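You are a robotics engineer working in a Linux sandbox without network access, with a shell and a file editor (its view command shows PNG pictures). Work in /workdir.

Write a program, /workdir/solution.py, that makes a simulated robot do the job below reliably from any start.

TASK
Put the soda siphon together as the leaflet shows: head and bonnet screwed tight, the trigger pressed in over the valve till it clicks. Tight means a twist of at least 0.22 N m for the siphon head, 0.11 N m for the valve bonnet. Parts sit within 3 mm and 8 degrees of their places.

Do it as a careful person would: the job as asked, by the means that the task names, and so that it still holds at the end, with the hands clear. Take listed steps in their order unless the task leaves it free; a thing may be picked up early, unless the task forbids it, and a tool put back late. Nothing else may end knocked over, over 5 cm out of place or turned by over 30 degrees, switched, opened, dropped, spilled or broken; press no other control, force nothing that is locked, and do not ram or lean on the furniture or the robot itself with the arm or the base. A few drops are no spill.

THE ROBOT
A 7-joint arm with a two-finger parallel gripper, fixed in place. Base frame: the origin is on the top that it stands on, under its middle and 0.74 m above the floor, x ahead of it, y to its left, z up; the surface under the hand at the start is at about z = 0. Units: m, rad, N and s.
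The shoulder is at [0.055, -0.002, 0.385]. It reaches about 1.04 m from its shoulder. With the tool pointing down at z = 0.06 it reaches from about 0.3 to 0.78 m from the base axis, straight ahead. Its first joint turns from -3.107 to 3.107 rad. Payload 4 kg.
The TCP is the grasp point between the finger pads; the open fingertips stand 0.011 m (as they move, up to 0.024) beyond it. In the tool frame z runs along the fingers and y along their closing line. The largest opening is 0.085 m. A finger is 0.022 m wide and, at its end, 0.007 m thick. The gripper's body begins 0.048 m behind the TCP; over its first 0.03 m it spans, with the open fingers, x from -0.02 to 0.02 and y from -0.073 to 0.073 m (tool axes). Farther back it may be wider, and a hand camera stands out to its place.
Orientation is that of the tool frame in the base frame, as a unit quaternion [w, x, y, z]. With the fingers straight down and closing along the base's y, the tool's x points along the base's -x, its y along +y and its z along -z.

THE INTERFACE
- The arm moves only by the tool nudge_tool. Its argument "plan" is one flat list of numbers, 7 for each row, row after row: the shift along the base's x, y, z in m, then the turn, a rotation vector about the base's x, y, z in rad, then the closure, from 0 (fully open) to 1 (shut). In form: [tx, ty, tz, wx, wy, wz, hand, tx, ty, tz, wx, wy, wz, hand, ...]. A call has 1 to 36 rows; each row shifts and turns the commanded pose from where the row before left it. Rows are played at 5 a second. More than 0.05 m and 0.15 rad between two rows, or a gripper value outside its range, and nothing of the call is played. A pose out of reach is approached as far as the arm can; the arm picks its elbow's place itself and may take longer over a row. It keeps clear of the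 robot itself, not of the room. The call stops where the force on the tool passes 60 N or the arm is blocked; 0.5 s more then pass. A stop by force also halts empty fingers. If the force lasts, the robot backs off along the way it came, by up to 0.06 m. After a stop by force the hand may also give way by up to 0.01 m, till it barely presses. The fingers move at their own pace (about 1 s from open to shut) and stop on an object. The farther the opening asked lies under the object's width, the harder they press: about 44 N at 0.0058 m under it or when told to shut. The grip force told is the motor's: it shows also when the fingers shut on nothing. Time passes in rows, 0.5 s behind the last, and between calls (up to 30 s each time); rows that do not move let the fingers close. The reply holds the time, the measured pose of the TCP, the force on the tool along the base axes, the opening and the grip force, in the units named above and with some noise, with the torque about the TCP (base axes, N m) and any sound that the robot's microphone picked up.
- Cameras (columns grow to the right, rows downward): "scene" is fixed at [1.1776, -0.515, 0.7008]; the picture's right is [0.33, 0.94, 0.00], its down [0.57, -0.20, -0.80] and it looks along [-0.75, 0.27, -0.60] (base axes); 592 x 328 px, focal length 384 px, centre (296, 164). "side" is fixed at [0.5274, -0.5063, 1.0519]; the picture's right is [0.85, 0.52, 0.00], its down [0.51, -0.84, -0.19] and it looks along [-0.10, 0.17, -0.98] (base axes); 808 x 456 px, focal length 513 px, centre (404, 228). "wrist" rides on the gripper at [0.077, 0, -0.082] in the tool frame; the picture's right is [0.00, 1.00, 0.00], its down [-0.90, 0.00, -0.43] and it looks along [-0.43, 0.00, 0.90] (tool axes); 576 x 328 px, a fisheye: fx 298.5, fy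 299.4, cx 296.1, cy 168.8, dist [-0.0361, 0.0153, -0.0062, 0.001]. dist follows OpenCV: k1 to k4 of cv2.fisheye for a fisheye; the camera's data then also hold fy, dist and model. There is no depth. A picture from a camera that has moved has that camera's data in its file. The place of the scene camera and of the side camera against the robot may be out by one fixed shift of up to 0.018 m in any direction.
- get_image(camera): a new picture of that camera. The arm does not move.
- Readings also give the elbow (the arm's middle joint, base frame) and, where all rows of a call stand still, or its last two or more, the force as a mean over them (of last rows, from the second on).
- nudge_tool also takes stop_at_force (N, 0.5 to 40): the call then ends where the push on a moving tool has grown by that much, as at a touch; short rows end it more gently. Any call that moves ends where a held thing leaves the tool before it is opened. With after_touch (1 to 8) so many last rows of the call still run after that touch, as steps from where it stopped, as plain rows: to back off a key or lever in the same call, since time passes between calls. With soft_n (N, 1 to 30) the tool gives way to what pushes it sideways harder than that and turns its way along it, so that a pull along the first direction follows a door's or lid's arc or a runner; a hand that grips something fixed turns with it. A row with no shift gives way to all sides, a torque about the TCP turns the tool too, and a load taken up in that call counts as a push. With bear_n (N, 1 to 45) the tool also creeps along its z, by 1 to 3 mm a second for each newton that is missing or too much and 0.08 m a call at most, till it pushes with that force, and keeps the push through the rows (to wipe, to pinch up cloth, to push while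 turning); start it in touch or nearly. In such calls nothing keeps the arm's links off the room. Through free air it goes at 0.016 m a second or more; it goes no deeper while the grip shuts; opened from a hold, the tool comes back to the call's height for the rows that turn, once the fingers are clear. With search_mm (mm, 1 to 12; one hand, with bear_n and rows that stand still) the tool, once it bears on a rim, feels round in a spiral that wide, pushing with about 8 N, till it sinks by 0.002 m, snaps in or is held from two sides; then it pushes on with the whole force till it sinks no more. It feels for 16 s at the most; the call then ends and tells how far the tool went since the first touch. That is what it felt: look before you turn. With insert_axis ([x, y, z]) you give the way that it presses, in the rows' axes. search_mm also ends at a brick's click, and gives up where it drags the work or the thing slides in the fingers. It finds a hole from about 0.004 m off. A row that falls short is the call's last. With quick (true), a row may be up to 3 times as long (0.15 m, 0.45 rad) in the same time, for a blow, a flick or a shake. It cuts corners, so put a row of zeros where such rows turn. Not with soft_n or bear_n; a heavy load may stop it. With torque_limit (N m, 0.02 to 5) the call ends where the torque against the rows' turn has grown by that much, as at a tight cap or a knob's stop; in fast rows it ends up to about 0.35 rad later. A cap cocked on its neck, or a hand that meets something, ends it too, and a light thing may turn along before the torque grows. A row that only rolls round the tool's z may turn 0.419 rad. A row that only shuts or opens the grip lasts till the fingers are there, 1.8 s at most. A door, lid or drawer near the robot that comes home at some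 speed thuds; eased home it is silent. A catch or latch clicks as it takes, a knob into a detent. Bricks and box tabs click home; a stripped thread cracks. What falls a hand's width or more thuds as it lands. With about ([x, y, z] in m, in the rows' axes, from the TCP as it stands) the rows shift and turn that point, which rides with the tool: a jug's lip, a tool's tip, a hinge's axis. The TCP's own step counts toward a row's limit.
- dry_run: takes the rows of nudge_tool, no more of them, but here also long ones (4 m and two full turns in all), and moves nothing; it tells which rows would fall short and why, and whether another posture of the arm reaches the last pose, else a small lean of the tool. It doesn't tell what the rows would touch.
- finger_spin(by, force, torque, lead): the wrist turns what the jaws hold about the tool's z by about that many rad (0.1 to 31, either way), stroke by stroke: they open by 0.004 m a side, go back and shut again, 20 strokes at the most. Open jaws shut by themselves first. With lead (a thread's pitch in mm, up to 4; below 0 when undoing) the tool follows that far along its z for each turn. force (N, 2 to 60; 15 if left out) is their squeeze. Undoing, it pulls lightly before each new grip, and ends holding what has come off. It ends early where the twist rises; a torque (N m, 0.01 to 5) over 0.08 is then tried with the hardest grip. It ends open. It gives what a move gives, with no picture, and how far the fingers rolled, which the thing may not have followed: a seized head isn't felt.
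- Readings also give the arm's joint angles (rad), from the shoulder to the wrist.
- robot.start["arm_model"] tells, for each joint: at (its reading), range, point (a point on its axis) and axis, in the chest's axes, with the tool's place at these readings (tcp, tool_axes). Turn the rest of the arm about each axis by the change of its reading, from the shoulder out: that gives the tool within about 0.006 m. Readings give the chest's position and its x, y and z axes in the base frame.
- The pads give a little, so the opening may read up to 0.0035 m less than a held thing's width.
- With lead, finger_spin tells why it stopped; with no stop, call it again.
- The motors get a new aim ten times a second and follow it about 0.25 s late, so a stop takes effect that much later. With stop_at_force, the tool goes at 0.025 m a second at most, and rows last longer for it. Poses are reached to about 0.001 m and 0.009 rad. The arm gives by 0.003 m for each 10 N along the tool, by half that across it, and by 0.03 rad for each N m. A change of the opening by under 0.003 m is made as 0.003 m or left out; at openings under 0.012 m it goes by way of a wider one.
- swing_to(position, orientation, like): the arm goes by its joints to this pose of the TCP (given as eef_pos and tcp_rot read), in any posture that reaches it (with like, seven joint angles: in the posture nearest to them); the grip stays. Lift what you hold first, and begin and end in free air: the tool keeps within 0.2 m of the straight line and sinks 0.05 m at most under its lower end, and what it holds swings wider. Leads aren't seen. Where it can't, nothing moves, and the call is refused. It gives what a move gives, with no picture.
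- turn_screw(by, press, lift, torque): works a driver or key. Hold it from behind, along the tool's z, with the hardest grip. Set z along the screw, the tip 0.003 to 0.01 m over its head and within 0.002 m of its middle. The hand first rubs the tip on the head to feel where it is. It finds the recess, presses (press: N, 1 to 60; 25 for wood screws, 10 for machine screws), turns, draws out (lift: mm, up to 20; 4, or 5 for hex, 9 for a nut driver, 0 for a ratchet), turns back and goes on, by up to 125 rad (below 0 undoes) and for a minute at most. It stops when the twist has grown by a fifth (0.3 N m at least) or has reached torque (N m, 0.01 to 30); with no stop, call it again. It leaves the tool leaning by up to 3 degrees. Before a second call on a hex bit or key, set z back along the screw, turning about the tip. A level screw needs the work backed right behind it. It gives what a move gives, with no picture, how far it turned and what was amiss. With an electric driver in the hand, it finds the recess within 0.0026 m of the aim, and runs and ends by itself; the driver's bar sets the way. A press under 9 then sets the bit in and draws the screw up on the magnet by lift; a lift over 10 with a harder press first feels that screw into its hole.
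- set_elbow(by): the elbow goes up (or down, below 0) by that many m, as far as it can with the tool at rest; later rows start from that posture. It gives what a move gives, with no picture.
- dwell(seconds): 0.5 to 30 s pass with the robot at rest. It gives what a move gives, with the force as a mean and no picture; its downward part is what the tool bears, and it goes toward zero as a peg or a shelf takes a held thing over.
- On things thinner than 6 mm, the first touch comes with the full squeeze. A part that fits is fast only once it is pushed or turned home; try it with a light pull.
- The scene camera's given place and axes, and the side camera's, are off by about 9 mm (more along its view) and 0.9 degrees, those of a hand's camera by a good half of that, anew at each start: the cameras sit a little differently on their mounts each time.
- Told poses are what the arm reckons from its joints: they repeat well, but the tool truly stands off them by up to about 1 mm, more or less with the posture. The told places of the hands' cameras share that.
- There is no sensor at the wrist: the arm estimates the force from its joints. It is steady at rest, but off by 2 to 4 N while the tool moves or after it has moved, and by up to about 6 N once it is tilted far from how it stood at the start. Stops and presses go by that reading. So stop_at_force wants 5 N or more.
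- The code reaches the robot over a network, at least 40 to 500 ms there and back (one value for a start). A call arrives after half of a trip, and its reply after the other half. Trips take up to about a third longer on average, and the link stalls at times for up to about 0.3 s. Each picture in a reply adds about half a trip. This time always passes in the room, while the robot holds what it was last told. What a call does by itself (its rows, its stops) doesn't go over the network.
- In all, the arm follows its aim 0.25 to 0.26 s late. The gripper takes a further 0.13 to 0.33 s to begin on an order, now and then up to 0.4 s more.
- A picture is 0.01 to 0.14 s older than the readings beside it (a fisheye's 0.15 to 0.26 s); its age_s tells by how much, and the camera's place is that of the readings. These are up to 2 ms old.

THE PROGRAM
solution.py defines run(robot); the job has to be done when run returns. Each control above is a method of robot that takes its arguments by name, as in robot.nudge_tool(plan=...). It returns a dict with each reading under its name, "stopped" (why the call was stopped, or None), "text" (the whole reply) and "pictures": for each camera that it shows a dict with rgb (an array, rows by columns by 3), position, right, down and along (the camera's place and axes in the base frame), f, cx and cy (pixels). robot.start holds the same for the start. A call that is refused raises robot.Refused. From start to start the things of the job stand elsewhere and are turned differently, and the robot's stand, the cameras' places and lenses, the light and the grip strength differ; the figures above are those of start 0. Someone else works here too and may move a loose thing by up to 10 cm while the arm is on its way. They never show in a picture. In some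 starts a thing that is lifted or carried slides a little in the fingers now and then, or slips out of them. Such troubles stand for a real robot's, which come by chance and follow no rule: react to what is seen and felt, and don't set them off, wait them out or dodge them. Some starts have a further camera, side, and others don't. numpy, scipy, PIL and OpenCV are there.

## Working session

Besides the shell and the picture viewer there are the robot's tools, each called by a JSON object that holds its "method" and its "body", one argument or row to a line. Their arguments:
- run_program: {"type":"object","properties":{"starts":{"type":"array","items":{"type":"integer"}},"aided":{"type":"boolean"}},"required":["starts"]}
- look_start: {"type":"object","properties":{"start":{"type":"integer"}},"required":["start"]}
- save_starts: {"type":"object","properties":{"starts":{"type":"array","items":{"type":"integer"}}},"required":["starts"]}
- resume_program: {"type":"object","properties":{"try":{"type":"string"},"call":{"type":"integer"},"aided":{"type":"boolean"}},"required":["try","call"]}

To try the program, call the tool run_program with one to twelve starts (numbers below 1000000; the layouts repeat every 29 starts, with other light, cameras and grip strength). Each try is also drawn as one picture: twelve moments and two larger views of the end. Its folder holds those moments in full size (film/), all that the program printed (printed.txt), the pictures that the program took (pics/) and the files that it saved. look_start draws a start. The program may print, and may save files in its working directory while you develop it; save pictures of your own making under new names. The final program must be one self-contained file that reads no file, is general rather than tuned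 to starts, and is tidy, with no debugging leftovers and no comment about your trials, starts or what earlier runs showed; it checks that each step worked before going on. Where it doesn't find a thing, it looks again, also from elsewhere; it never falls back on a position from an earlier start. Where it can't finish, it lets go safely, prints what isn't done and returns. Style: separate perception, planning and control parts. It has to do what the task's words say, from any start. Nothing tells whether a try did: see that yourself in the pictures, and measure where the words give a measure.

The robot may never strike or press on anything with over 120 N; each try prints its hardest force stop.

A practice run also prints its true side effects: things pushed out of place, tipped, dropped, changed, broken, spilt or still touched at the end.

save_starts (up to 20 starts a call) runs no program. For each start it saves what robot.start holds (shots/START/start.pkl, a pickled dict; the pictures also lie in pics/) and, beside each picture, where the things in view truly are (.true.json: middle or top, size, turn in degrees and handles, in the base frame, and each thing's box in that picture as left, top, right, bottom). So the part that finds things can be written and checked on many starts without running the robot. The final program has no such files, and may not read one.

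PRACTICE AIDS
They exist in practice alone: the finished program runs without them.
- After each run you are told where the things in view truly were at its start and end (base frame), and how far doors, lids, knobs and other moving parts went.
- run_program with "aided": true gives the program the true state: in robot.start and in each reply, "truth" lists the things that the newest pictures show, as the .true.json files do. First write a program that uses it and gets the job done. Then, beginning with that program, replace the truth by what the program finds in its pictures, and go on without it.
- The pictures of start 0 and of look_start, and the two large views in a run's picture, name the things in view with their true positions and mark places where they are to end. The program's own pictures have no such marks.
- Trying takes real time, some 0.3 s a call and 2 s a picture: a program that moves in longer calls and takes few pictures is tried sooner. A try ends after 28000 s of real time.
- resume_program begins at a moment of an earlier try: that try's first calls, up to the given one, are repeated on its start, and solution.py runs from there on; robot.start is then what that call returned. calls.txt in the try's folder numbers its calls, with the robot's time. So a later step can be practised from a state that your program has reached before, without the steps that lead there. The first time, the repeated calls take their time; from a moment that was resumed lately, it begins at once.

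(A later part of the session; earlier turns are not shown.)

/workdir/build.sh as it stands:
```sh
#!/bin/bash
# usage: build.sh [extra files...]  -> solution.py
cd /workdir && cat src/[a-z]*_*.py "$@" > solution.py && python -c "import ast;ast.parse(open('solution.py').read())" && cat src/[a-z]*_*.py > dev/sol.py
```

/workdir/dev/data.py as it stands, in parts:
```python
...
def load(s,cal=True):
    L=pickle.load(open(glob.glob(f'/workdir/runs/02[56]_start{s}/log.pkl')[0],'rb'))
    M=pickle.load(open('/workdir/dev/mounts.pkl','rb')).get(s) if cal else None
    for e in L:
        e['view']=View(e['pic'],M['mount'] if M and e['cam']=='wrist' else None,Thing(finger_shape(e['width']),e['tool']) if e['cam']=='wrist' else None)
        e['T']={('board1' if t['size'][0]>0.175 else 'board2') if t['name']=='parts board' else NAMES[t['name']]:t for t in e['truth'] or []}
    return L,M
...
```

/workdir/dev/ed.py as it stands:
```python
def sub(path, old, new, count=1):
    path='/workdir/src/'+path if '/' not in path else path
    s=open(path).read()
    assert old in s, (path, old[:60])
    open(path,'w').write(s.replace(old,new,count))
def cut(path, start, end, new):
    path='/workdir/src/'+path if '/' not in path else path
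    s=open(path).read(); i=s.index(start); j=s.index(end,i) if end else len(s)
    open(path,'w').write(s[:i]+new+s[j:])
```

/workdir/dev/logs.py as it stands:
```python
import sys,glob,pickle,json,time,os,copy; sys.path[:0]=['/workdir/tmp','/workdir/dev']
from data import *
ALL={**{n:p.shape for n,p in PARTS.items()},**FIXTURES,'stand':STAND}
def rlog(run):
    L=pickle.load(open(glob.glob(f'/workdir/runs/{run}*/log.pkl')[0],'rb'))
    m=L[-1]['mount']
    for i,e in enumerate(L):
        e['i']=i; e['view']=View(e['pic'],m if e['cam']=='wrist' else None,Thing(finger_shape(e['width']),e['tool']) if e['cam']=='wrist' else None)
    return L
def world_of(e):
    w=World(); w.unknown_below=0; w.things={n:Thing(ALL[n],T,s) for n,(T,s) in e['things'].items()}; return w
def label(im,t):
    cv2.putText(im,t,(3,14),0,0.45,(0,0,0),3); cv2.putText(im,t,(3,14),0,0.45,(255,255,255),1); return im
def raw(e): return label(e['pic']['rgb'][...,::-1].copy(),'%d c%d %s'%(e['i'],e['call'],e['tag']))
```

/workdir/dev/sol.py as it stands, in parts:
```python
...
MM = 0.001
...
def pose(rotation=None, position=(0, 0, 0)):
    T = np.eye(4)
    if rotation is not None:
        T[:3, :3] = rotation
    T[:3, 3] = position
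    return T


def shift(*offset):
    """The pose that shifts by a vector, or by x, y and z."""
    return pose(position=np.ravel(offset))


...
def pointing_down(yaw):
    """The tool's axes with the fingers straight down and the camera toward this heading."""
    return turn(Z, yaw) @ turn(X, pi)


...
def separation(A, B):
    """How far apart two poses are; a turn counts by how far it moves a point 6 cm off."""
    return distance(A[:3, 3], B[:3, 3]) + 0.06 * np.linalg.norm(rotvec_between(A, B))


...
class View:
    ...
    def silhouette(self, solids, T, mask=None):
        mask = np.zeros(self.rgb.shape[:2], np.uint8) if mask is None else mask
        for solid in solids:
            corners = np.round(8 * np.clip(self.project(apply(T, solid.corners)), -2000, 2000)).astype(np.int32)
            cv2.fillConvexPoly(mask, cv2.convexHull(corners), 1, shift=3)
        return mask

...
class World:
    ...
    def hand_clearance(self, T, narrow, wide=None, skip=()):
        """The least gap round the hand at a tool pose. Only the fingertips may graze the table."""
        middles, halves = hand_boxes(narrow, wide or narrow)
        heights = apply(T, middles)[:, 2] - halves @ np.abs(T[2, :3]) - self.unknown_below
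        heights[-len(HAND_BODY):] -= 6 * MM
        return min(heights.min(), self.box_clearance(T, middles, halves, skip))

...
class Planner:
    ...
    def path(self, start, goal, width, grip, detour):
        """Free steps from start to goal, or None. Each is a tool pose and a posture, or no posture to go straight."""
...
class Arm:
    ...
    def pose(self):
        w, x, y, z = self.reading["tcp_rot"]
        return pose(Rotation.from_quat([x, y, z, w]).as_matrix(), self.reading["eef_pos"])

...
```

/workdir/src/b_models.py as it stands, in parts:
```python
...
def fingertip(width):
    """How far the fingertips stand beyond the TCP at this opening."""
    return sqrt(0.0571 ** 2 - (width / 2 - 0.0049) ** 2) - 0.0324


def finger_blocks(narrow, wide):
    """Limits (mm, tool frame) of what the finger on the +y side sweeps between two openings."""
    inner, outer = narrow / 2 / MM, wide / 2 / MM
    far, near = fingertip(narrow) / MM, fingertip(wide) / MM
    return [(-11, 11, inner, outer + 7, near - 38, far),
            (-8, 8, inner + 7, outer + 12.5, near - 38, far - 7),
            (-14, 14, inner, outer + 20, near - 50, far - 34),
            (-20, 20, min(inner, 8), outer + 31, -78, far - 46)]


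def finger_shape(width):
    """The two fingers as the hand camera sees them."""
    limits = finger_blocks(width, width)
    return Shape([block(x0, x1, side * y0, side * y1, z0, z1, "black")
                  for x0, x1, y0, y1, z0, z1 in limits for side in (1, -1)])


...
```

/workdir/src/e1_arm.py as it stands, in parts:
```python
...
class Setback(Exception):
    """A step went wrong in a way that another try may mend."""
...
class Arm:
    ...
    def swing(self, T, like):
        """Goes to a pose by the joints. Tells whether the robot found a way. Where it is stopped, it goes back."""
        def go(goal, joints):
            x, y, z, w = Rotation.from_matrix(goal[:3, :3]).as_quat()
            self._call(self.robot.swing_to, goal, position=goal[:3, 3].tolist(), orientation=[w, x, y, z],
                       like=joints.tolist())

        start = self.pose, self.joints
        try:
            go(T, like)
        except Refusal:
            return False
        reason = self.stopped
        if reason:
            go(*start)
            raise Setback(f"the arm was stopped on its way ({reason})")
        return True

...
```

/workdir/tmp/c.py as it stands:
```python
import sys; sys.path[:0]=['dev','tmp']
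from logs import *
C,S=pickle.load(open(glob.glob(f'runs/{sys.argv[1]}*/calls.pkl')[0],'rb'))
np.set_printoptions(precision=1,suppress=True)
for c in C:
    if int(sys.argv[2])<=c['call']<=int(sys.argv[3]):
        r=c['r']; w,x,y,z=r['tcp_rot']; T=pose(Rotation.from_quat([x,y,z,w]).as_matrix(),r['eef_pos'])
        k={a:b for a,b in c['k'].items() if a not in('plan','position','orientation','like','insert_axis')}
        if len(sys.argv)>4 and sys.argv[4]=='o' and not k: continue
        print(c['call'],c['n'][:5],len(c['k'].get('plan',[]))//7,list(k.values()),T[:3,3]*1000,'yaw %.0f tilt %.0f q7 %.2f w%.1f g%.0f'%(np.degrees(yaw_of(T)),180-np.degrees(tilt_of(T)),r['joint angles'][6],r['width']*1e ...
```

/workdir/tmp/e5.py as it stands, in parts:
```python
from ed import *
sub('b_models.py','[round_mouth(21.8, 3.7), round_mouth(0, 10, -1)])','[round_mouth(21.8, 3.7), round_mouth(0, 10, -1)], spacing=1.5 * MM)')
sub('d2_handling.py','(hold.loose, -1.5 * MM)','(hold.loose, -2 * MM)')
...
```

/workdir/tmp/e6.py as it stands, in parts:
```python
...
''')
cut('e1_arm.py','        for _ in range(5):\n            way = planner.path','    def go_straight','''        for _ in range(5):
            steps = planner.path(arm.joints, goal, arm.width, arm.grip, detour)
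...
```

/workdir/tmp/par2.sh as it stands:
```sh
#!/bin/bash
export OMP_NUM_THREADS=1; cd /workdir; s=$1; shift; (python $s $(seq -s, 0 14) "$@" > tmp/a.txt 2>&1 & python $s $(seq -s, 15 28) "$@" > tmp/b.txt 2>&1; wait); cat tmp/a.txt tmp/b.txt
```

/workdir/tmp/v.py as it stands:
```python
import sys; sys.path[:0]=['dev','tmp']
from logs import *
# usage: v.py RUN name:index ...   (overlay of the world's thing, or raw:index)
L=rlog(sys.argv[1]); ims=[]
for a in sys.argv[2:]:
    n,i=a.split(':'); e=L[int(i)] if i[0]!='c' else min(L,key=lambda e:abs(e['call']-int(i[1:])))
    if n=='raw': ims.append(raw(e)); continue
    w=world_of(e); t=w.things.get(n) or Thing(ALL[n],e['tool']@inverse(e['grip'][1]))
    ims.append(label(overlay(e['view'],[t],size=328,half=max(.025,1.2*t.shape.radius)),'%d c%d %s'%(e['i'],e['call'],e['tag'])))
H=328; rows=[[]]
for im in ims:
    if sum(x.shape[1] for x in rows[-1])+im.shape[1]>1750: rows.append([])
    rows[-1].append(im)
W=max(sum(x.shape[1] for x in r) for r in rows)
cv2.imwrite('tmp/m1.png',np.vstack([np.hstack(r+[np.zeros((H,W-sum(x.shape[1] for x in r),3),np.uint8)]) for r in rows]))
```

```bash
cd /workdir && python tmp/c.py 031_start19 318 336 | cut -c1-150; python tmp/c.py 031_start15 219 227 | cut -c1-150;  grep -B8 -A3 "no free way" runs/030_start1/trace.txt runs/030_start12/trace.txt runs/031_start18/trace.txt | cut -c1-200 | head -70; python tmp/v.py 031_start15 raw:c221 spring:c221 raw:c231 raw:c235
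```

```text
318 swing 0 [] [405.1 153.8 105.5] yaw -133 tilt 30 q7 -1.59 w42.1 g0 [0.6, 1.2, 1.7] 0.05 
320 nudge 1 [] [405.  153.8 105.7] yaw -133 tilt 30 q7 -1.59 w23.9 g0 [0.6, 1.1, 1.6] 0.03 
321 swing 0 [] [404.9 154.  120.3] yaw -133 tilt 30 q7 -1.62 w23.9 g0 [-1.2, -0.2, -0.8] -0.15 
322 swing 0 [] [368.9 177.1 120.2] yaw -39 tilt 0 q7 -1.14 w23.9 g0 [0.5, -0.9, -0.3] 0.09 
323 swing 0 [] [369.2 175.9 108.7] yaw -39 tilt 2 q7 -1.12 w24.4 g2 [-6.2, -6.1, 16.5] 0.45 
324 swing 0 [] [369.2 175.5 120.3] yaw -39 tilt 2 q7 -1.11 w23.9 g0 [0.4, 1.5, -0.4] 0.03 
325 swing 0 [] [369.1 176.5 119.8] yaw -39 tilt 0 q7 -1.14 w23.9 g0 [-0.2, -1.5, -0.2] 0.21 
326 swing 0 [] [368.7 175.4 108.3] yaw -39 tilt 2 q7 -1.11 w24.4 g2 [-5.1, -6.2, 15.6] 0.4 
327 swing 0 [] [368.8 176.1 120.2] yaw -39 tilt 2 q7 -1.11 w23.9 g0 [0.9, 0.2, 0.9] 0.1 
328 swing 0 [] [369.3 176.3 120.4] yaw -39 tilt 0 q7 -1.16 w23.9 g0 [0.6, 0.0, 0.0] 0.13 
329 swing 0 [] [368.8 175.3 108.6] yaw -39 tilt 2 q7 -1.13 w24.4 g2 [-5.6, -5.0, 15.0] 0.18 
330 swing 0 [] [369.1 175.6 120.4] yaw -39 tilt 2 q7 -1.13 w23.9 g0 [-0.3, 0.7, -1.0] 0.35 
331 swing 0 [] [369.1 176.3 120.3] yaw -39 tilt 0 q7 -1.16 w23.9 g0 [0.5, 1.0, 0.0] 0.27 
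332 swing 0 [] [369.3 175.4 108.7] yaw -39 tilt 2 q7 -1.13 w24.4 g1 [-5.0, -6.6, 16.4] 0.14 
333 swing 0 [] [369.3 175.1 120.3] yaw -39 tilt 2 q7 -1.13 w23.9 g0 [-0.1, 0.3, -0.3] -0.03 
334 swing 0 [] [369.5 176.7 119.9] yaw -39 tilt 0 q7 -1.15 w23.9 g0 [0.5, 0.3, 1.2] 0.1 
335 swing 0 [] [368.8 175.2 107.9] yaw -39 tilt 2 q7 -1.13 w24.4 g2 [-5.0, -5.5, 16.0] 0.52 
336 swing 0 [] [368.5 176.  120.3] yaw -39 tilt 2 q7 -1.13 w23.9 g0 [1.4, -0.2, 0.6] 0.26 
219 swing 0 [] [ 529.1 -405.2  119.9] yaw -26 tilt 0 q7 0.26 w29.9 g0 [2.3, -0.6, -1.7] -0.03 
220 swing 0 [] [ 529.2 -405.6   86.4] yaw -26 tilt 0 q7 0.26 w29.9 g0 [0.9, -0.1, -1.7] -0.05 
222 nudge 2 [] [ 530.  -404.8   76.7] yaw -26 tilt 0 q7 0.26 w29.9 g0 [0.3, -1.0, -0.2] 0.0 
223 nudge 10 [6] [ 529.7 -404.9   36.7] yaw -26 tilt 0 q7 0.26 w29.9 g0 [0.1, -2.4, 0.6] 0.12 
224 nudge 1 [] [ 529.7 -404.8   36.7] yaw -26 tilt 0 q7 0.26 w9.9 g0 [0.0, -2.3, 0.6] 0.12 
225 nudge 1 [] [ 529.7 -404.8   36.7] yaw -26 tilt 0 q7 0.26 w29.9 g0 [0.1, -2.3, 0.5] 0.11 
226 nudge 6 [] [ 529.4 -404.3   86.7] yaw -26 tilt 0 q7 0.26 w29.9 g0 [0.1, -2.5, -1.9] -0.14 
227 swing 0 [] [ 528.8 -404.   119.9] yaw -26 tilt 0 q7 0.26 w29.9 g0 [1.2, 0.1, 0.3] 0.11 
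runs/030_start1/trace.txt-[193 471s] transfer stem NONE
runs/030_start1/trace.txt-[193 471s] transfer stem a100 back4 up0 tilt6 g0.2 c5.6
runs/030_start1/trace.txt-[193 471s] stopover up [ 0.   1.  -0.1]
runs/030_start1/trace.txt-[199 485s] confirm q1.13 err[-1.2 -0.3 -0. ] tilt 94/95
runs/030_start1/trace.txt-[203 493s] pick w6.9 f35
runs/030_start1/trace.txt-[205 499s] REFUSED swing_to it found no way there; nothing moved [-0.08, 0.68, 0.39, 1.85, 1.17, 0.22, 1.31] from [-0.08, 0.58, 0.58, 2.12, 1.81, -0.19, 0.72]
runs/030_start1/trace.txt-[205 499s] REFUSED swing_to it found no way there; nothing moved [-0.08, 0.41, 0.44, 1.95, 1.35, 0.28, 1.18] from [-0.08, 0.58, 0.58, 2.12, 1.81, -0.19, 0.72]
runs/030_start1/trace.txt-[208 507s] REFUSED swing_to it found no way there; nothing moved [-0.34, 0.42, 0.34, 1.47, 0.69, 0.58, 1.89] from [-0.59, 0.07, 0.69, 1.73, 1.48, -0.08, 1.29]
runs/030_start1/trace.txt:[208 507s] SETBACK in lay_down no free way was found
runs/030_start1/trace.txt-[208 507s] REFUSED swing_to it found no way there; nothing moved [-0.33, 0.51, 0.35, 1.53, 0.7, 0.43, 1.88] from [-0.59, 0.07, 0.69, 1.73, 1.48, -0.08, 1.29]
runs/030_start1/trace.txt-[208 507s] REFUSED swing_to it found no way there; nothing moved [-0.64, 0.45, 0.38, 1.62, 0.39, 0.76, 1.34] from [-0.59, 0.07, 0.69, 1.73, 1.48, -0.08, 1.29]
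runs/030_start1/trace.txt-[216 523s] held stem moved [-0.8 -0.1 -0.3] rot [-0.   1.9  0.4] e0.73 err[-0.8 -0.9 -0.8] tilt 92/95
--
runs/030_start12/trace.txt-[313 819s] state_of bonnet home
runs/030_start12/trace.txt-[322 838s] note trigger q1.50 n2 err[-1.6 -0.2 -0.5] tilt 90/90 yaw -13/-13
runs/030_start12/trace.txt-[322 838s] transfer trigger a90 back2 up0 tilt0 g0.1 c3.4
runs/030_start12/trace.txt-[327 845s] confirm q1.47 err[-0.7  0.6 -0.5] tilt 90/90 yaw -13/-13
runs/030_start12/trace.txt-[331 852s] pick w8.1 f40
runs/030_start12/trace.txt-[331 852s] REFUSED swing_to it found no way there; nothing moved [1.99, 0.42, 0.99, 2.0, -0.44, 0.95, -2.57] from [1.56, 0.84, 0.42, 2.15, -1.03, 0.36, -2.06]
runs/030_start12/trace.txt-[331 852s] REFUSED swing_to it found no way there; nothing moved [1.84, 0.57, 0.77, 2.0, -0.66, 0.77, -2.38] from [1.56, 0.84, 0.42, 2.15, -1.03, 0.36, -2.06]
runs/030_start12/trace.txt-[331 852s] REFUSED swing_to it found no way there; nothing moved [1.87, 0.54, 0.79, 1.94, -0.63, 0.85, -2.42] from [1.56, 0.84, 0.42, 2.15, -1.03, 0.36, -2.06]
runs/030_start12/trace.txt:[331 852s] SETBACK in insert no free way was found
runs/030_start12/trace.txt-[335 859s] held trigger moved [ 0.7 -0.  -0.3] rot [-0.   0.5  0.1] e0.69 err[-0.4 -1.1 -0.6] tilt 90/90 yaw 45/45
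runs/030_start12/trace.txt-[347 882s] note trigger q1.55 n2 err[-0.6 -1.8 -0.5] tilt 90/90 yaw 45/45
runs/030_start12/trace.txt-[347 882s] transfer trigger a90 back2 up0 tilt0 g0.1 c2.4
```

View /workdir/tmp/m1.png

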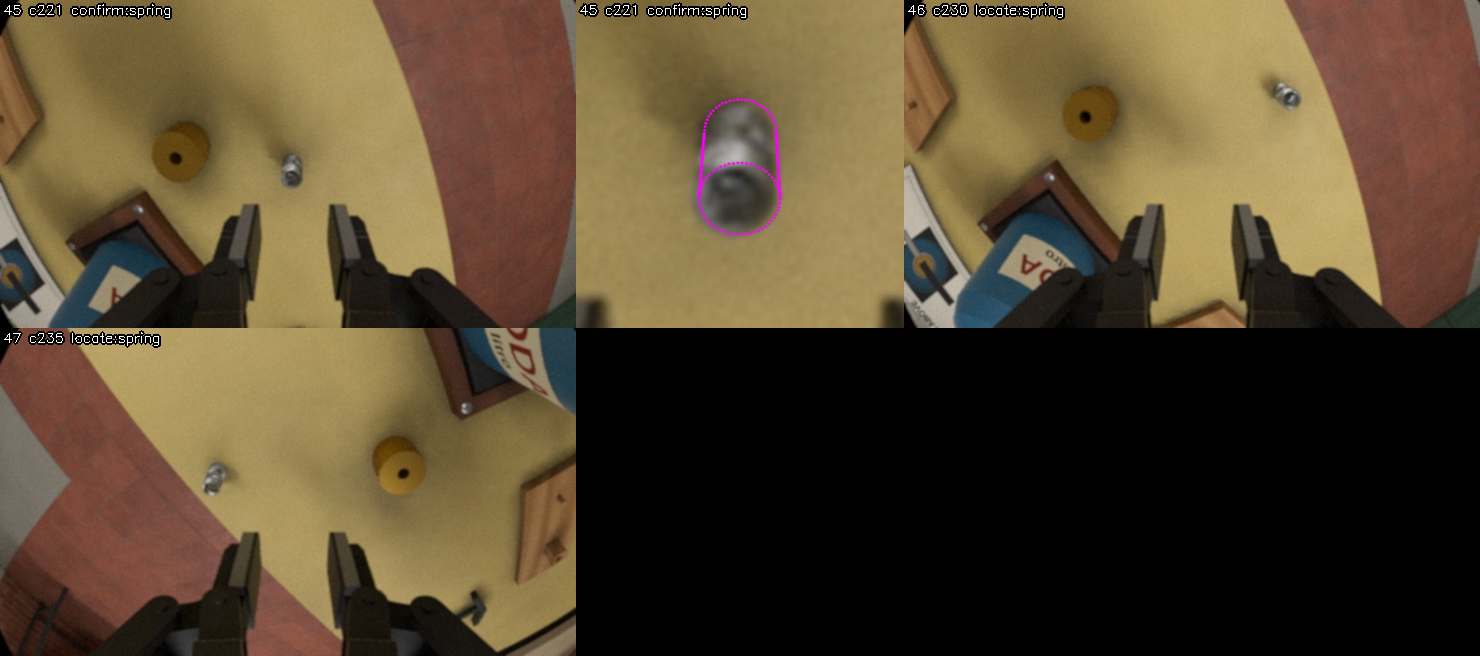

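```bash
cd /workdir && PYTHONPATH=dev python - <<'E'
from ed import *
cut('b_models.py','def finger_blocks(narrow, wide):','def finger_shape(','''def finger_blocks(narrow, wide):
    """Limits (mm, tool frame) of what the finger on the +y side and its links sweep between two openings."""
    inner, outer = narrow / 2 / MM, wide / 2 / MM
    far, near = fingertip(narrow) / MM, fingertip(wide) / MM
    knuckle = np.interp(outer, [0, 12, 42.5], [63.5, 67, 71]), np.interp(inner, [0, 42.5], [-55, -79])
    link = np.linspace((outer + 31, far - 46), knuckle, 4)[1:]
    return [(-11, 11, inner, outer + 7, near - 38, far),
            (-8, 8, inner + 7, outer + 12.5, near - 38, far - 7),
            (-14, 14, inner, outer + 20, near - 50, far - 34),
            (-20, 20, min(inner, 8), outer + 31, -78, far - 46),
            *((-9, 9, 25, y, -96, z + 3) for y, z in link)]


''')
E
./build.sh dev/trace.py; cat > tmp/g1.py <<'E'
import sys; sys.path[:0]=['dev','tmp']
from logs import *
L=rlog('031_start19'); ims=[]
for w in (0.0068,0.012,0.024,0.033,0.056,0.085):
    e=min(L,key=lambda e:abs(e['width']-w)); v=e['view']; im=v.rgb[...,::-1].copy()
    im=(255*(im/255)**0.6).astype(np.uint8)
    m=v.silhouette(v.fingers.shape.solids,v.fingers.pose)
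    im[(m>0)&(cv2.erode(m,np.ones((3,3)))==0)]=(255,0,255); ims.append(label(im,'%.1f'%(e['width']*1e3)))
cv2.imwrite('tmp/m1.png',np.vstack([np.hstack(ims[:3]),np.hstack(ims[3:])]))
e=min(L,key=lambda e:abs(e['call']-319)); w=world_of(e)
for z in (0.12,0.112,0.1085,0.1):
    T=shift(0.369,0.1765,z)@pointing_down(radians(-39)); print(z,{n:round(w.hand_clearance(T,0.024,skip=[m for m in w.things if m!=n])*1000,1) for n in w.things})
E
python tmp/g1.py
```

```text
0.12 {'stand': 60.0, 'bottle': 38.2, 'holder': 60.0, 'leaflet': 60.0, 'pin board': 60.0, 'tube board': 60.0, 'trigger': 60.0, 'bonnet': 60.0, 'stem': 47.8, 'spring': 60.0, 'tube': 39.4, 'seal': 36.0, 'head': np.float64(-1.5)}
0.112 {'stand': 60.0, 'bottle': 33.9, 'holder': 60.0, 'leaflet': 60.0, 'pin board': 60.0, 'tube board': 60.0, 'trigger': 60.0, 'bonnet': 60.0, 'stem': 39.9, 'spring': 60.0, 'tube': 35.5, 'seal': 33.4, 'head': np.float64(-3.2)}
0.1085 {'stand': 60.0, 'bottle': 32.0, 'holder': 60.0, 'leaflet': 60.0, 'pin board': 60.0, 'tube board': 60.0, 'trigger': 60.0, 'bonnet': 60.0, 'stem': 36.5, 'spring': 60.0, 'tube': 34.3, 'seal': 32.8, 'head': np.float64(-3.7)}
0.1 {'stand': 60.0, 'bottle': 27.3, 'holder': 60.0, 'leaflet': 60.0, 'pin board': 60.0, 'tube board': 60.0, 'trigger': 60.0, 'bonnet': 60.0, 'stem': 28.2, 'spring': 60.0, 'tube': 32.7, 'seal': 32.6, 'head': np.float64(-4.9)}
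```

View /workdir/tmp/m1.png

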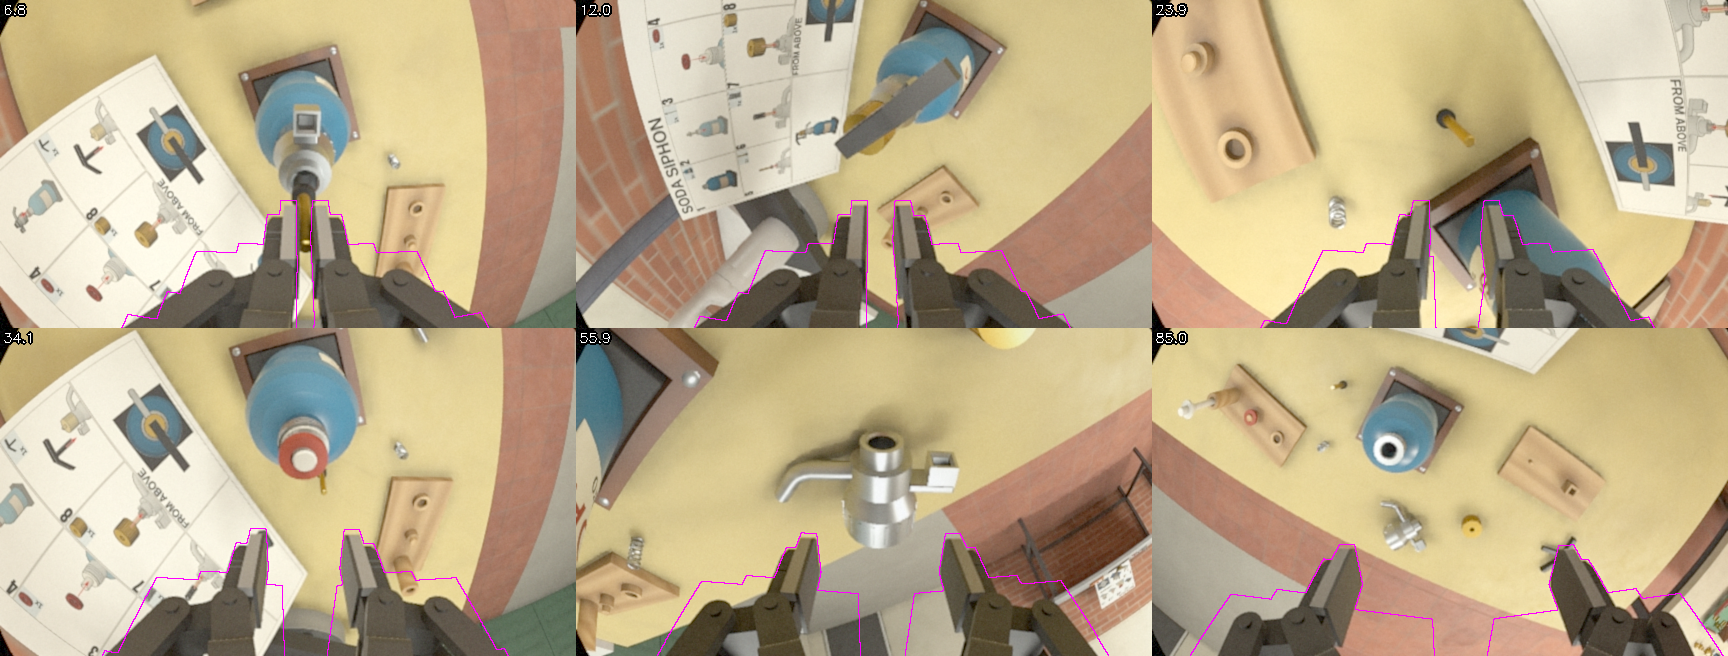

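```bash
cd /workdir && cat > tmp/s1.py <<'E'
import sys; sys.path[:0]=['dev','tmp']
from logs import *
R=[]
for run in open('tmp/rl.txt').read().split():
    C,S=pickle.load(open(f'runs/{run}/calls.pkl','rb'))
    for c in C:
        if c['n']=='swing_to' and not c['r']['stopped']:
            def P(p,o): w,x,y,z=o; return pose(Rotation.from_quat([x,y,z,w]).as_matrix(),p)
            R.append((separation(P(c['k']['position'],c['k']['orientation']),P(c['r']['eef_pos'],c['r']['tcp_rot']))*1000,np.linalg.norm(c['r']['contact_force']),run,c['call'],c['tag']))
R.sort(reverse=True); print(len(R)); [print('%.1f %.1f'%r[:2],*r[2:]) for r in R[:14]]
R.sort(key=lambda r:-r[1]); print(); [print('%.1f %.1f'%r[:2],*r[2:]) for r in R[:14]]
E
python tmp/s1.py; cp tmp/a.txt tmp/a_old.txt; time tmp/par2.sh tmp/p1.py
```

```text
2536
8.9 18.7 031_start19 323 pick
8.8 18.4 031_start19 332 pick
8.8 16.8 031_start19 329 pick
8.6 17.5 031_start19 326 pick
8.3 17.6 031_start19 335 pick
2.2 1.6 031_start17 299 locate:head
2.1 1.2 030_start1 211 lay_down
2.0 1.7 031_start17 245 locate:head
1.9 3.6 030_start7 188 locate:head
1.8 3.3 031_start7 210 locate:head
1.8 2.5 031_start7 137 locate:head
1.8 2.5 031_start17 340 locate:head
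1.7 1.6 031_start18 206 locate:head
1.7 2.1 031_start19 124 inspect:head

8.9 18.7 031_start19 323 pick
8.8 18.4 031_start19 332 pick
8.3 17.6 031_start19 335 pick
8.6 17.5 031_start19 326 pick
8.8 16.8 031_start19 329 pick
1.0 8.0 030_start10 99 insert
1.3 7.5 030_start10 107 inspect:head
0.6 7.4 030_start10 303 insert
0.9 7.1 030_start10 302 insert
0.7 6.9 030_start10 98 insert
0.7 6.5 030_start12 359 insert
1.1 5.4 030_start10 315 inspect:trigger
0.7 5.3 030_start1 208 lay_down
0.7 5.2 030_start9 308 insert
0 tube a0 b0 t0 g0.0 c0.8 0s | seal a0 b0 t0 g0.0 c1.3 0s | head a90 b-4 t17 g-0.2 c2.1 0s | stem a0 b0 t0 g0.0 c2.2 0s | spri a0 b0 t0 g0.0 c0.5 0s | bonn a15 b0 t15 g0.2 c1.3 0s | trig a66 b6 t24 g0.6 c4.3 1s
1 tube a0 b0 t0 g0.0 c0.7 0s | seal a0 b0 t0 g0.0 c1.4 0s | head a90 b-8 t9 g-0.3 c1.9 1s | stem a100 b6 t5 g1.2 c5.7 0s | spri a0 b0 t0 g0.0 c1.7 0s | bonn a15 b0 t15 g0.2 c0.9 0s | trig* a90 b2 t21 g0.1 c6.0 3s
2 tube a45 b0 t45 g0.0 c1.4 0s | seal a0 b0 t0 g0.0 c2.0 0s | head a90 b-8 t9 g-0.3 c2.3 1s | stem a0 b0 t0 g0.0 c0.9 0s | spri a0 b0 t0 g0.0 c0.6 0s | bonn a30 b0 t30 g0.3 c1.4 0s | trig* a90 b2 t0 g0.1 c4.6 2s
3 tube a15 b0 t15 g0.4 c1.2 0s | seal a0 b0 t0 g0.0 c1.3 0s | head a90 b-8 t9 g-0.3 c2.6 1s | stem a0 b0 t0 g0.0 c1.2 0s | spri a0 b0 t0 g0.0 c1.5 0s | bonn a0 b0 t0 g0.0 c1.6 0s | trig* a90 b2 t0 g0.1 c6.6 2s
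4 tube a45 b0 t45 g0.0 c1.5 0s | seal a0 b0 t0 g0.0 c2.2 0s | head a90 b-8 t9 g-0.3 c2.0 0s | stem a0 b0 t0 g0.0 c0.5 0s | spri a15 b0 t15 g0.4 c1.3 1s | bonn a0 b0 t0 g0.0 c0.6 0s | trig* a72 b4 t18 g1.3 c6.7 1s
5 tube a45 b0 t45 g0.0 c1.3 0s | seal a45 b0 t45 g0.0 c1.3 0s | head a80 b-4 t19 g-0.1 c2.6 0s | stem a0 b0 t0 g0.0 c0.4 0s | spri a0 b0 t0 g0.0 c1.5 0s | bonn a0 b0 t0 g0.0 c0.5 0s | trig a66 b6 t24 g0.6 c3.9 0s
6 tube a15 b0 t15 g0.4 c1.4 0s | seal a0 b0 t0 g0.0 c1.2 0s | head a80 b-4 t19 g-0.1 c1.9 1s | stem a0 b0 t0 g0.0 c0.8 0s | spri a0 b0 t0 g0.0 c0.5 0s | bonn a0 b0 t0 g0.0 c0.9 0s | trig a60 b8 t30 g1.2 c3.7 1s
7 tube a45 b0 t45 g0.0 c1.5 0s | seal a0 b0 t0 g0.0 c2.2 0s | head a100 b2 t28 g0.1 c2.6 1s | stem a0 b0 t0 g0.0 c2.2 0s | spri a0 b0 t0 g0.0 c0.4 0s | bonn a0 b0 t0 g0.0 c0.4 0s | trig a66 b6 t24 g0.7 c3.8 1s
8 tube a0 b0 t0 g0.0 c0.7 0s | seal a0 b0 t0 g0.0 c1.0 0s | head a90 b-8 t9 g-0.3 c1.8 1s | stem a0 b0 t0 g0.0 c0.4 0s | spri a15 b0 t15 g0.4 c1.1 0s | bonn a0 b0 t0 g0.0 c0.4 1s | trig* a90 b2 t0 g0.1 c4.8 2s
9 tube a0 b0 t0 g0.0 c1.1 0s | seal a0 b0 t0 g0.0 c1.6 0s | head a90 b-8 t9 g-0.3 c2.0 1s | stem a0 b0 t0 g0.0 c1.7 0s | spri a45 b0 t45 g0.0 c1.6 1s | bonn a0 b0 t0 g0.0 c1.2 0s | trig* a90 b2 t0 g0.1 c5.1 2s
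10 tube a0 b0 t0 g0.0 c1.0 0s | seal a0 b0 t0 g0.0 c2.1 0s | head a90 b-8 t9 g-0.3 c1.9 0s | stem a0 b0 t0 g0.0 c1.5 0s | spri a45 b0 t45 g0.0 c1.8 0s | bonn a0 b0 t0 g0.0 c0.5 0s | trig a66 b6 t24 g0.6 c4.5 1s
11 tube a0 b0 t0 g0.0 c0.8 0s | seal a0 b0 t0 g0.0 c2.0 0s | head a90 b-8 t9 g-0.3 c1.9 1s | stem a0 b0 t0 g0.0 c1.5 0s | spri a45 b0 t45 g0.0 c1.8 0s | bonn a0 b0 t0 g0.0 c0.6 0s | trig a66 b6 t24 g0.6 c4.2 1s
12 tube a45 b0 t45 g0.0 c1.6 0s | seal a45 b0 t45 g0.0 c1.7 0s | head a90 b-8 t9 g-0.3 c1.8 1s | stem a0 b0 t0 g0.0 c1.2 0s | spri a0 b0 t0 g0.0 c1.4 0s | bonn a0 b0 t0 g0.0 c1.0 0s | trig* a100 b2 t10 g0.2 c5.4 2s
13 tube a0 b0 t0 g0.0 c0.5 0s | seal a0 b0 t0 g0.0 c0.5 0s | head a90 b-8 t9 g-0.3 c1.8 0s | stem a0 b0 t0 g0.0 c0.7 0s | spri a0 b0 t0 g0.0 c0.5 0s | bonn a0 b0 t0 g0.0 c0.8 0s | trig a66 b6 t24 g0.6 c3.7 0s
14 tube a0 b0 t0 g0.0 c0.6 0s | seal a0 b0 t0 g0.0 c0.9 0s | head a90 b-8 t9 g-0.3 c1.8 1s | stem a0 b0 t0 g0.0 c0.4 0s | spri a0 b0 t0 g0.0 c0.6 0s | bonn a0 b0 t0 g0.0 c0.5 0s | trig a60 b8 t26 g1.2 c4.2 0s
15 tube a0 b0 t0 g0.0 c0.7 0s | seal a0 b0 t0 g0.0 c1.1 0s | head a90 b-4 t17 g-0.2 c2.0 1s | stem a0 b0 t0 g0.0 c0.4 0s | spri a0 b0 t0 g0.0 c0.5 0s | bonn a0 b0 t0 g0.0 c0.5 0s | trig* a66 b6 t24 g1.6 c7.2 2s
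16 tube a45 b0 t45 g0.0 c1.3 0s | seal a0 b0 t0 g0.0 c2.0 0s | head a90 b-8 t9 g-0.3 c2.1 0s | stem a0 b0 t0 g0.0 c0.5 0s | spri a0 b0 t0 g0.0 c0.8 0s | bonn a0 b0 t0 g0.0 c0.5 0s | trig* a90 b2 t14 g0.1 c5.9 2s
17 tube a45 b0 t45 g0.0 c1.4 0s | seal a0 b0 t0 g0.0 c1.9 0s | head a90 b-8 t9 g-0.3 c2.0 1s | stem a0 b0 t0 g0.0 c0.4 0s | spri a45 b0 t45 g0.0 c1.9 0s | bonn a15 b0 t15 g0.2 c1.1 0s | trig* a90 b2 t0 g0.1 c4.9 3s
18 tube a0 b0 t0 g0.0 c1.3 0s | seal a0 b0 t0 g0.0 c2.0 0s | head a90 b-8 t9 g-0.3 c1.7 0s | stem a0 b0 t0 g0.0 c0.9 0s | spri a0 b0 t0 g0.0 c0.4 0s | bonn a0 b0 t0 g0.0 c1.1 0s | trig a60 b8 t30 g1.2 c4.5 0s
19 tube a45 b0 t45 g0.0 c1.5 0s | seal a0 b0 t0 g0.0 c1.8 0s | head a90 b-8 t9 g-0.3 c1.7 1s | stem a0 b0 t0 g0.0 c1.2 0s | spri a0 b0 t0 g0.0 c0.8 1s | bonn a0 b0 t0 g0.0 c0.7 0s | trig* a108 b4 t18 g0.4 c5.9 1s
20 tube a0 b0 t0 g0.0 c0.7 0s | seal a0 b0 t0 g0.0 c1.3 0s | head a90 b-8 t9 g-0.3 c1.9 1s | stem a0 b0 t0 g0.0 c1.1 0s | spri a0 b0 t0 g0.0 c0.5 0s | bonn a15 b0 t15 g0.2 c1.2 0s | trig a66 b6 t24 g0.6 c3.8 1s
21 tube a0 b0 t0 g0.0 c1.1 0s | seal a0 b0 t0 g0.0 c1.6 0s | head a100 b0 t1 g0.0 c3.8 1s | stem a0 b0 t0 g0.0 c0.5 0s | spri a0 b0 t0 g0.0 c0.9 0s | bonn a15 b0 t15 g0.2 c0.9 0s | trig a66 b6 t18 g0.6 c3.6 1s
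22 tube a0 b0 t0 g0.0 c0.7 0s | seal a0 b0 t0 g0.0 c1.5 0s | head a90 b-8 t9 g-0.3 c1.8 0s | stem a0 b0 t0 g0.0 c0.5 0s | spri a0 b0 t0 g0.0 c0.6 1s | bonn a0 b0 t0 g0.0 c1.0 0s | trig* a100 b4 t10 g0.3 c5.1 2s
23 tube a0 b0 t0 g0.0 c1.1 0s | seal a0 b0 t0 g0.0 c1.8 0s | head a90 b-8 t9 g-0.3 c1.9 1s | stem a0 b0 t0 g0.0 c1.5 0s | spri a0 b0 t0 g0.0 c0.5 0s | bonn a0 b0 t0 g0.0 c0.5 0s | trig* a90 b2 t0 g0.1 c4.8 3s
24 tube a0 b0 t0 g0.0 c1.5 0s | seal a0 b0 t0 g0.0 c1.9 0s | head a90 b4 t30 g0.2 c2.4 1s | stem a0 b0 t0 g0.0 c0.7 0s | spri a0 b0 t0 g0.0 c0.5 0s | bonn a15 b0 t15 g0.2 c1.3 0s | trig* a90 b2 t0 g0.1 c4.5 2s
25 tube a15 b0 t15 g0.4 c1.0 0s | seal a0 b0 t0 g0.0 c0.7 0s | head a90 b-4 t17 g-0.2 c2.2 1s | stem a100 b6 t5 g1.2 c4.3 1s | spri a0 b0 t0 g0.0 c1.1 0s | bonn a0 b0 t0 g0.0 c1.6 0s | trig a60 b8 t30 g1.2 c3.8 1s
26 tube a0 b0 t0 g0.0 c1.2 0s | seal a0 b0 t0 g0.0 c1.9 0s | head a90 b-8 t9 g-0.3 c2.1 1s | stem a0 b0 t0 g0.0 c0.4 0s | spri a0 b0 t0 g0.0 c0.5 0s | bonn a30 b0 t30 g0.3 c1.4 0s | trig a66 b6 t24 g0.6 c3.6 1s
27 tube a0 b0 t0 g0.0 c1.4 0s | seal a0 b0 t0 g0.0 c2.2 0s | head a90 b-8 t9 g-0.3 c1.9 1s | stem a45 b0 t45 g0.0 c2.2 1s | spri a45 b0 t45 g0.0 c1.6 1s | bonn a30 b0 t30 g0.3 c1.6 0s | trig* a90 b2 t0 g0.2 c5.7 3s
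28 tube a0 b0 t0 g0.0 c1.3 0s | seal a0 b0 t0 g0.0 c1.5 0s | head a90 b-4 t19 g-0.2 c2.3 0s | stem a0 b0 t0 g0.0 c0.5 0s | spri a0 b0 t0 g0.0 c0.7 0s | bonn a0 b0 t0 g0.0 c0.5 0s | trig* a90 b2 t0 g0.1 c4.5 2s
real	0m58.315s
user	1m55.545s
sys	0m0.218s
```

```bash
cd /workdir && PYTHONPATH=dev python - <<'E'
from ed import *
sub('e1_arm.py','''        reason = self.stopped
        if reason:
            go(*start)
            raise Setback(f"the arm was stopped on its way ({reason})")
''','''        if self.stopped or separation(self.pose, T) > 4 * MM:
            go(*start)
            raise Setback("the arm met something on its way")
''')
E
./build.sh dev/trace.py; python -c "
import ast;ast.parse(open('solution.py').read())"
```

```text
(no output)
```

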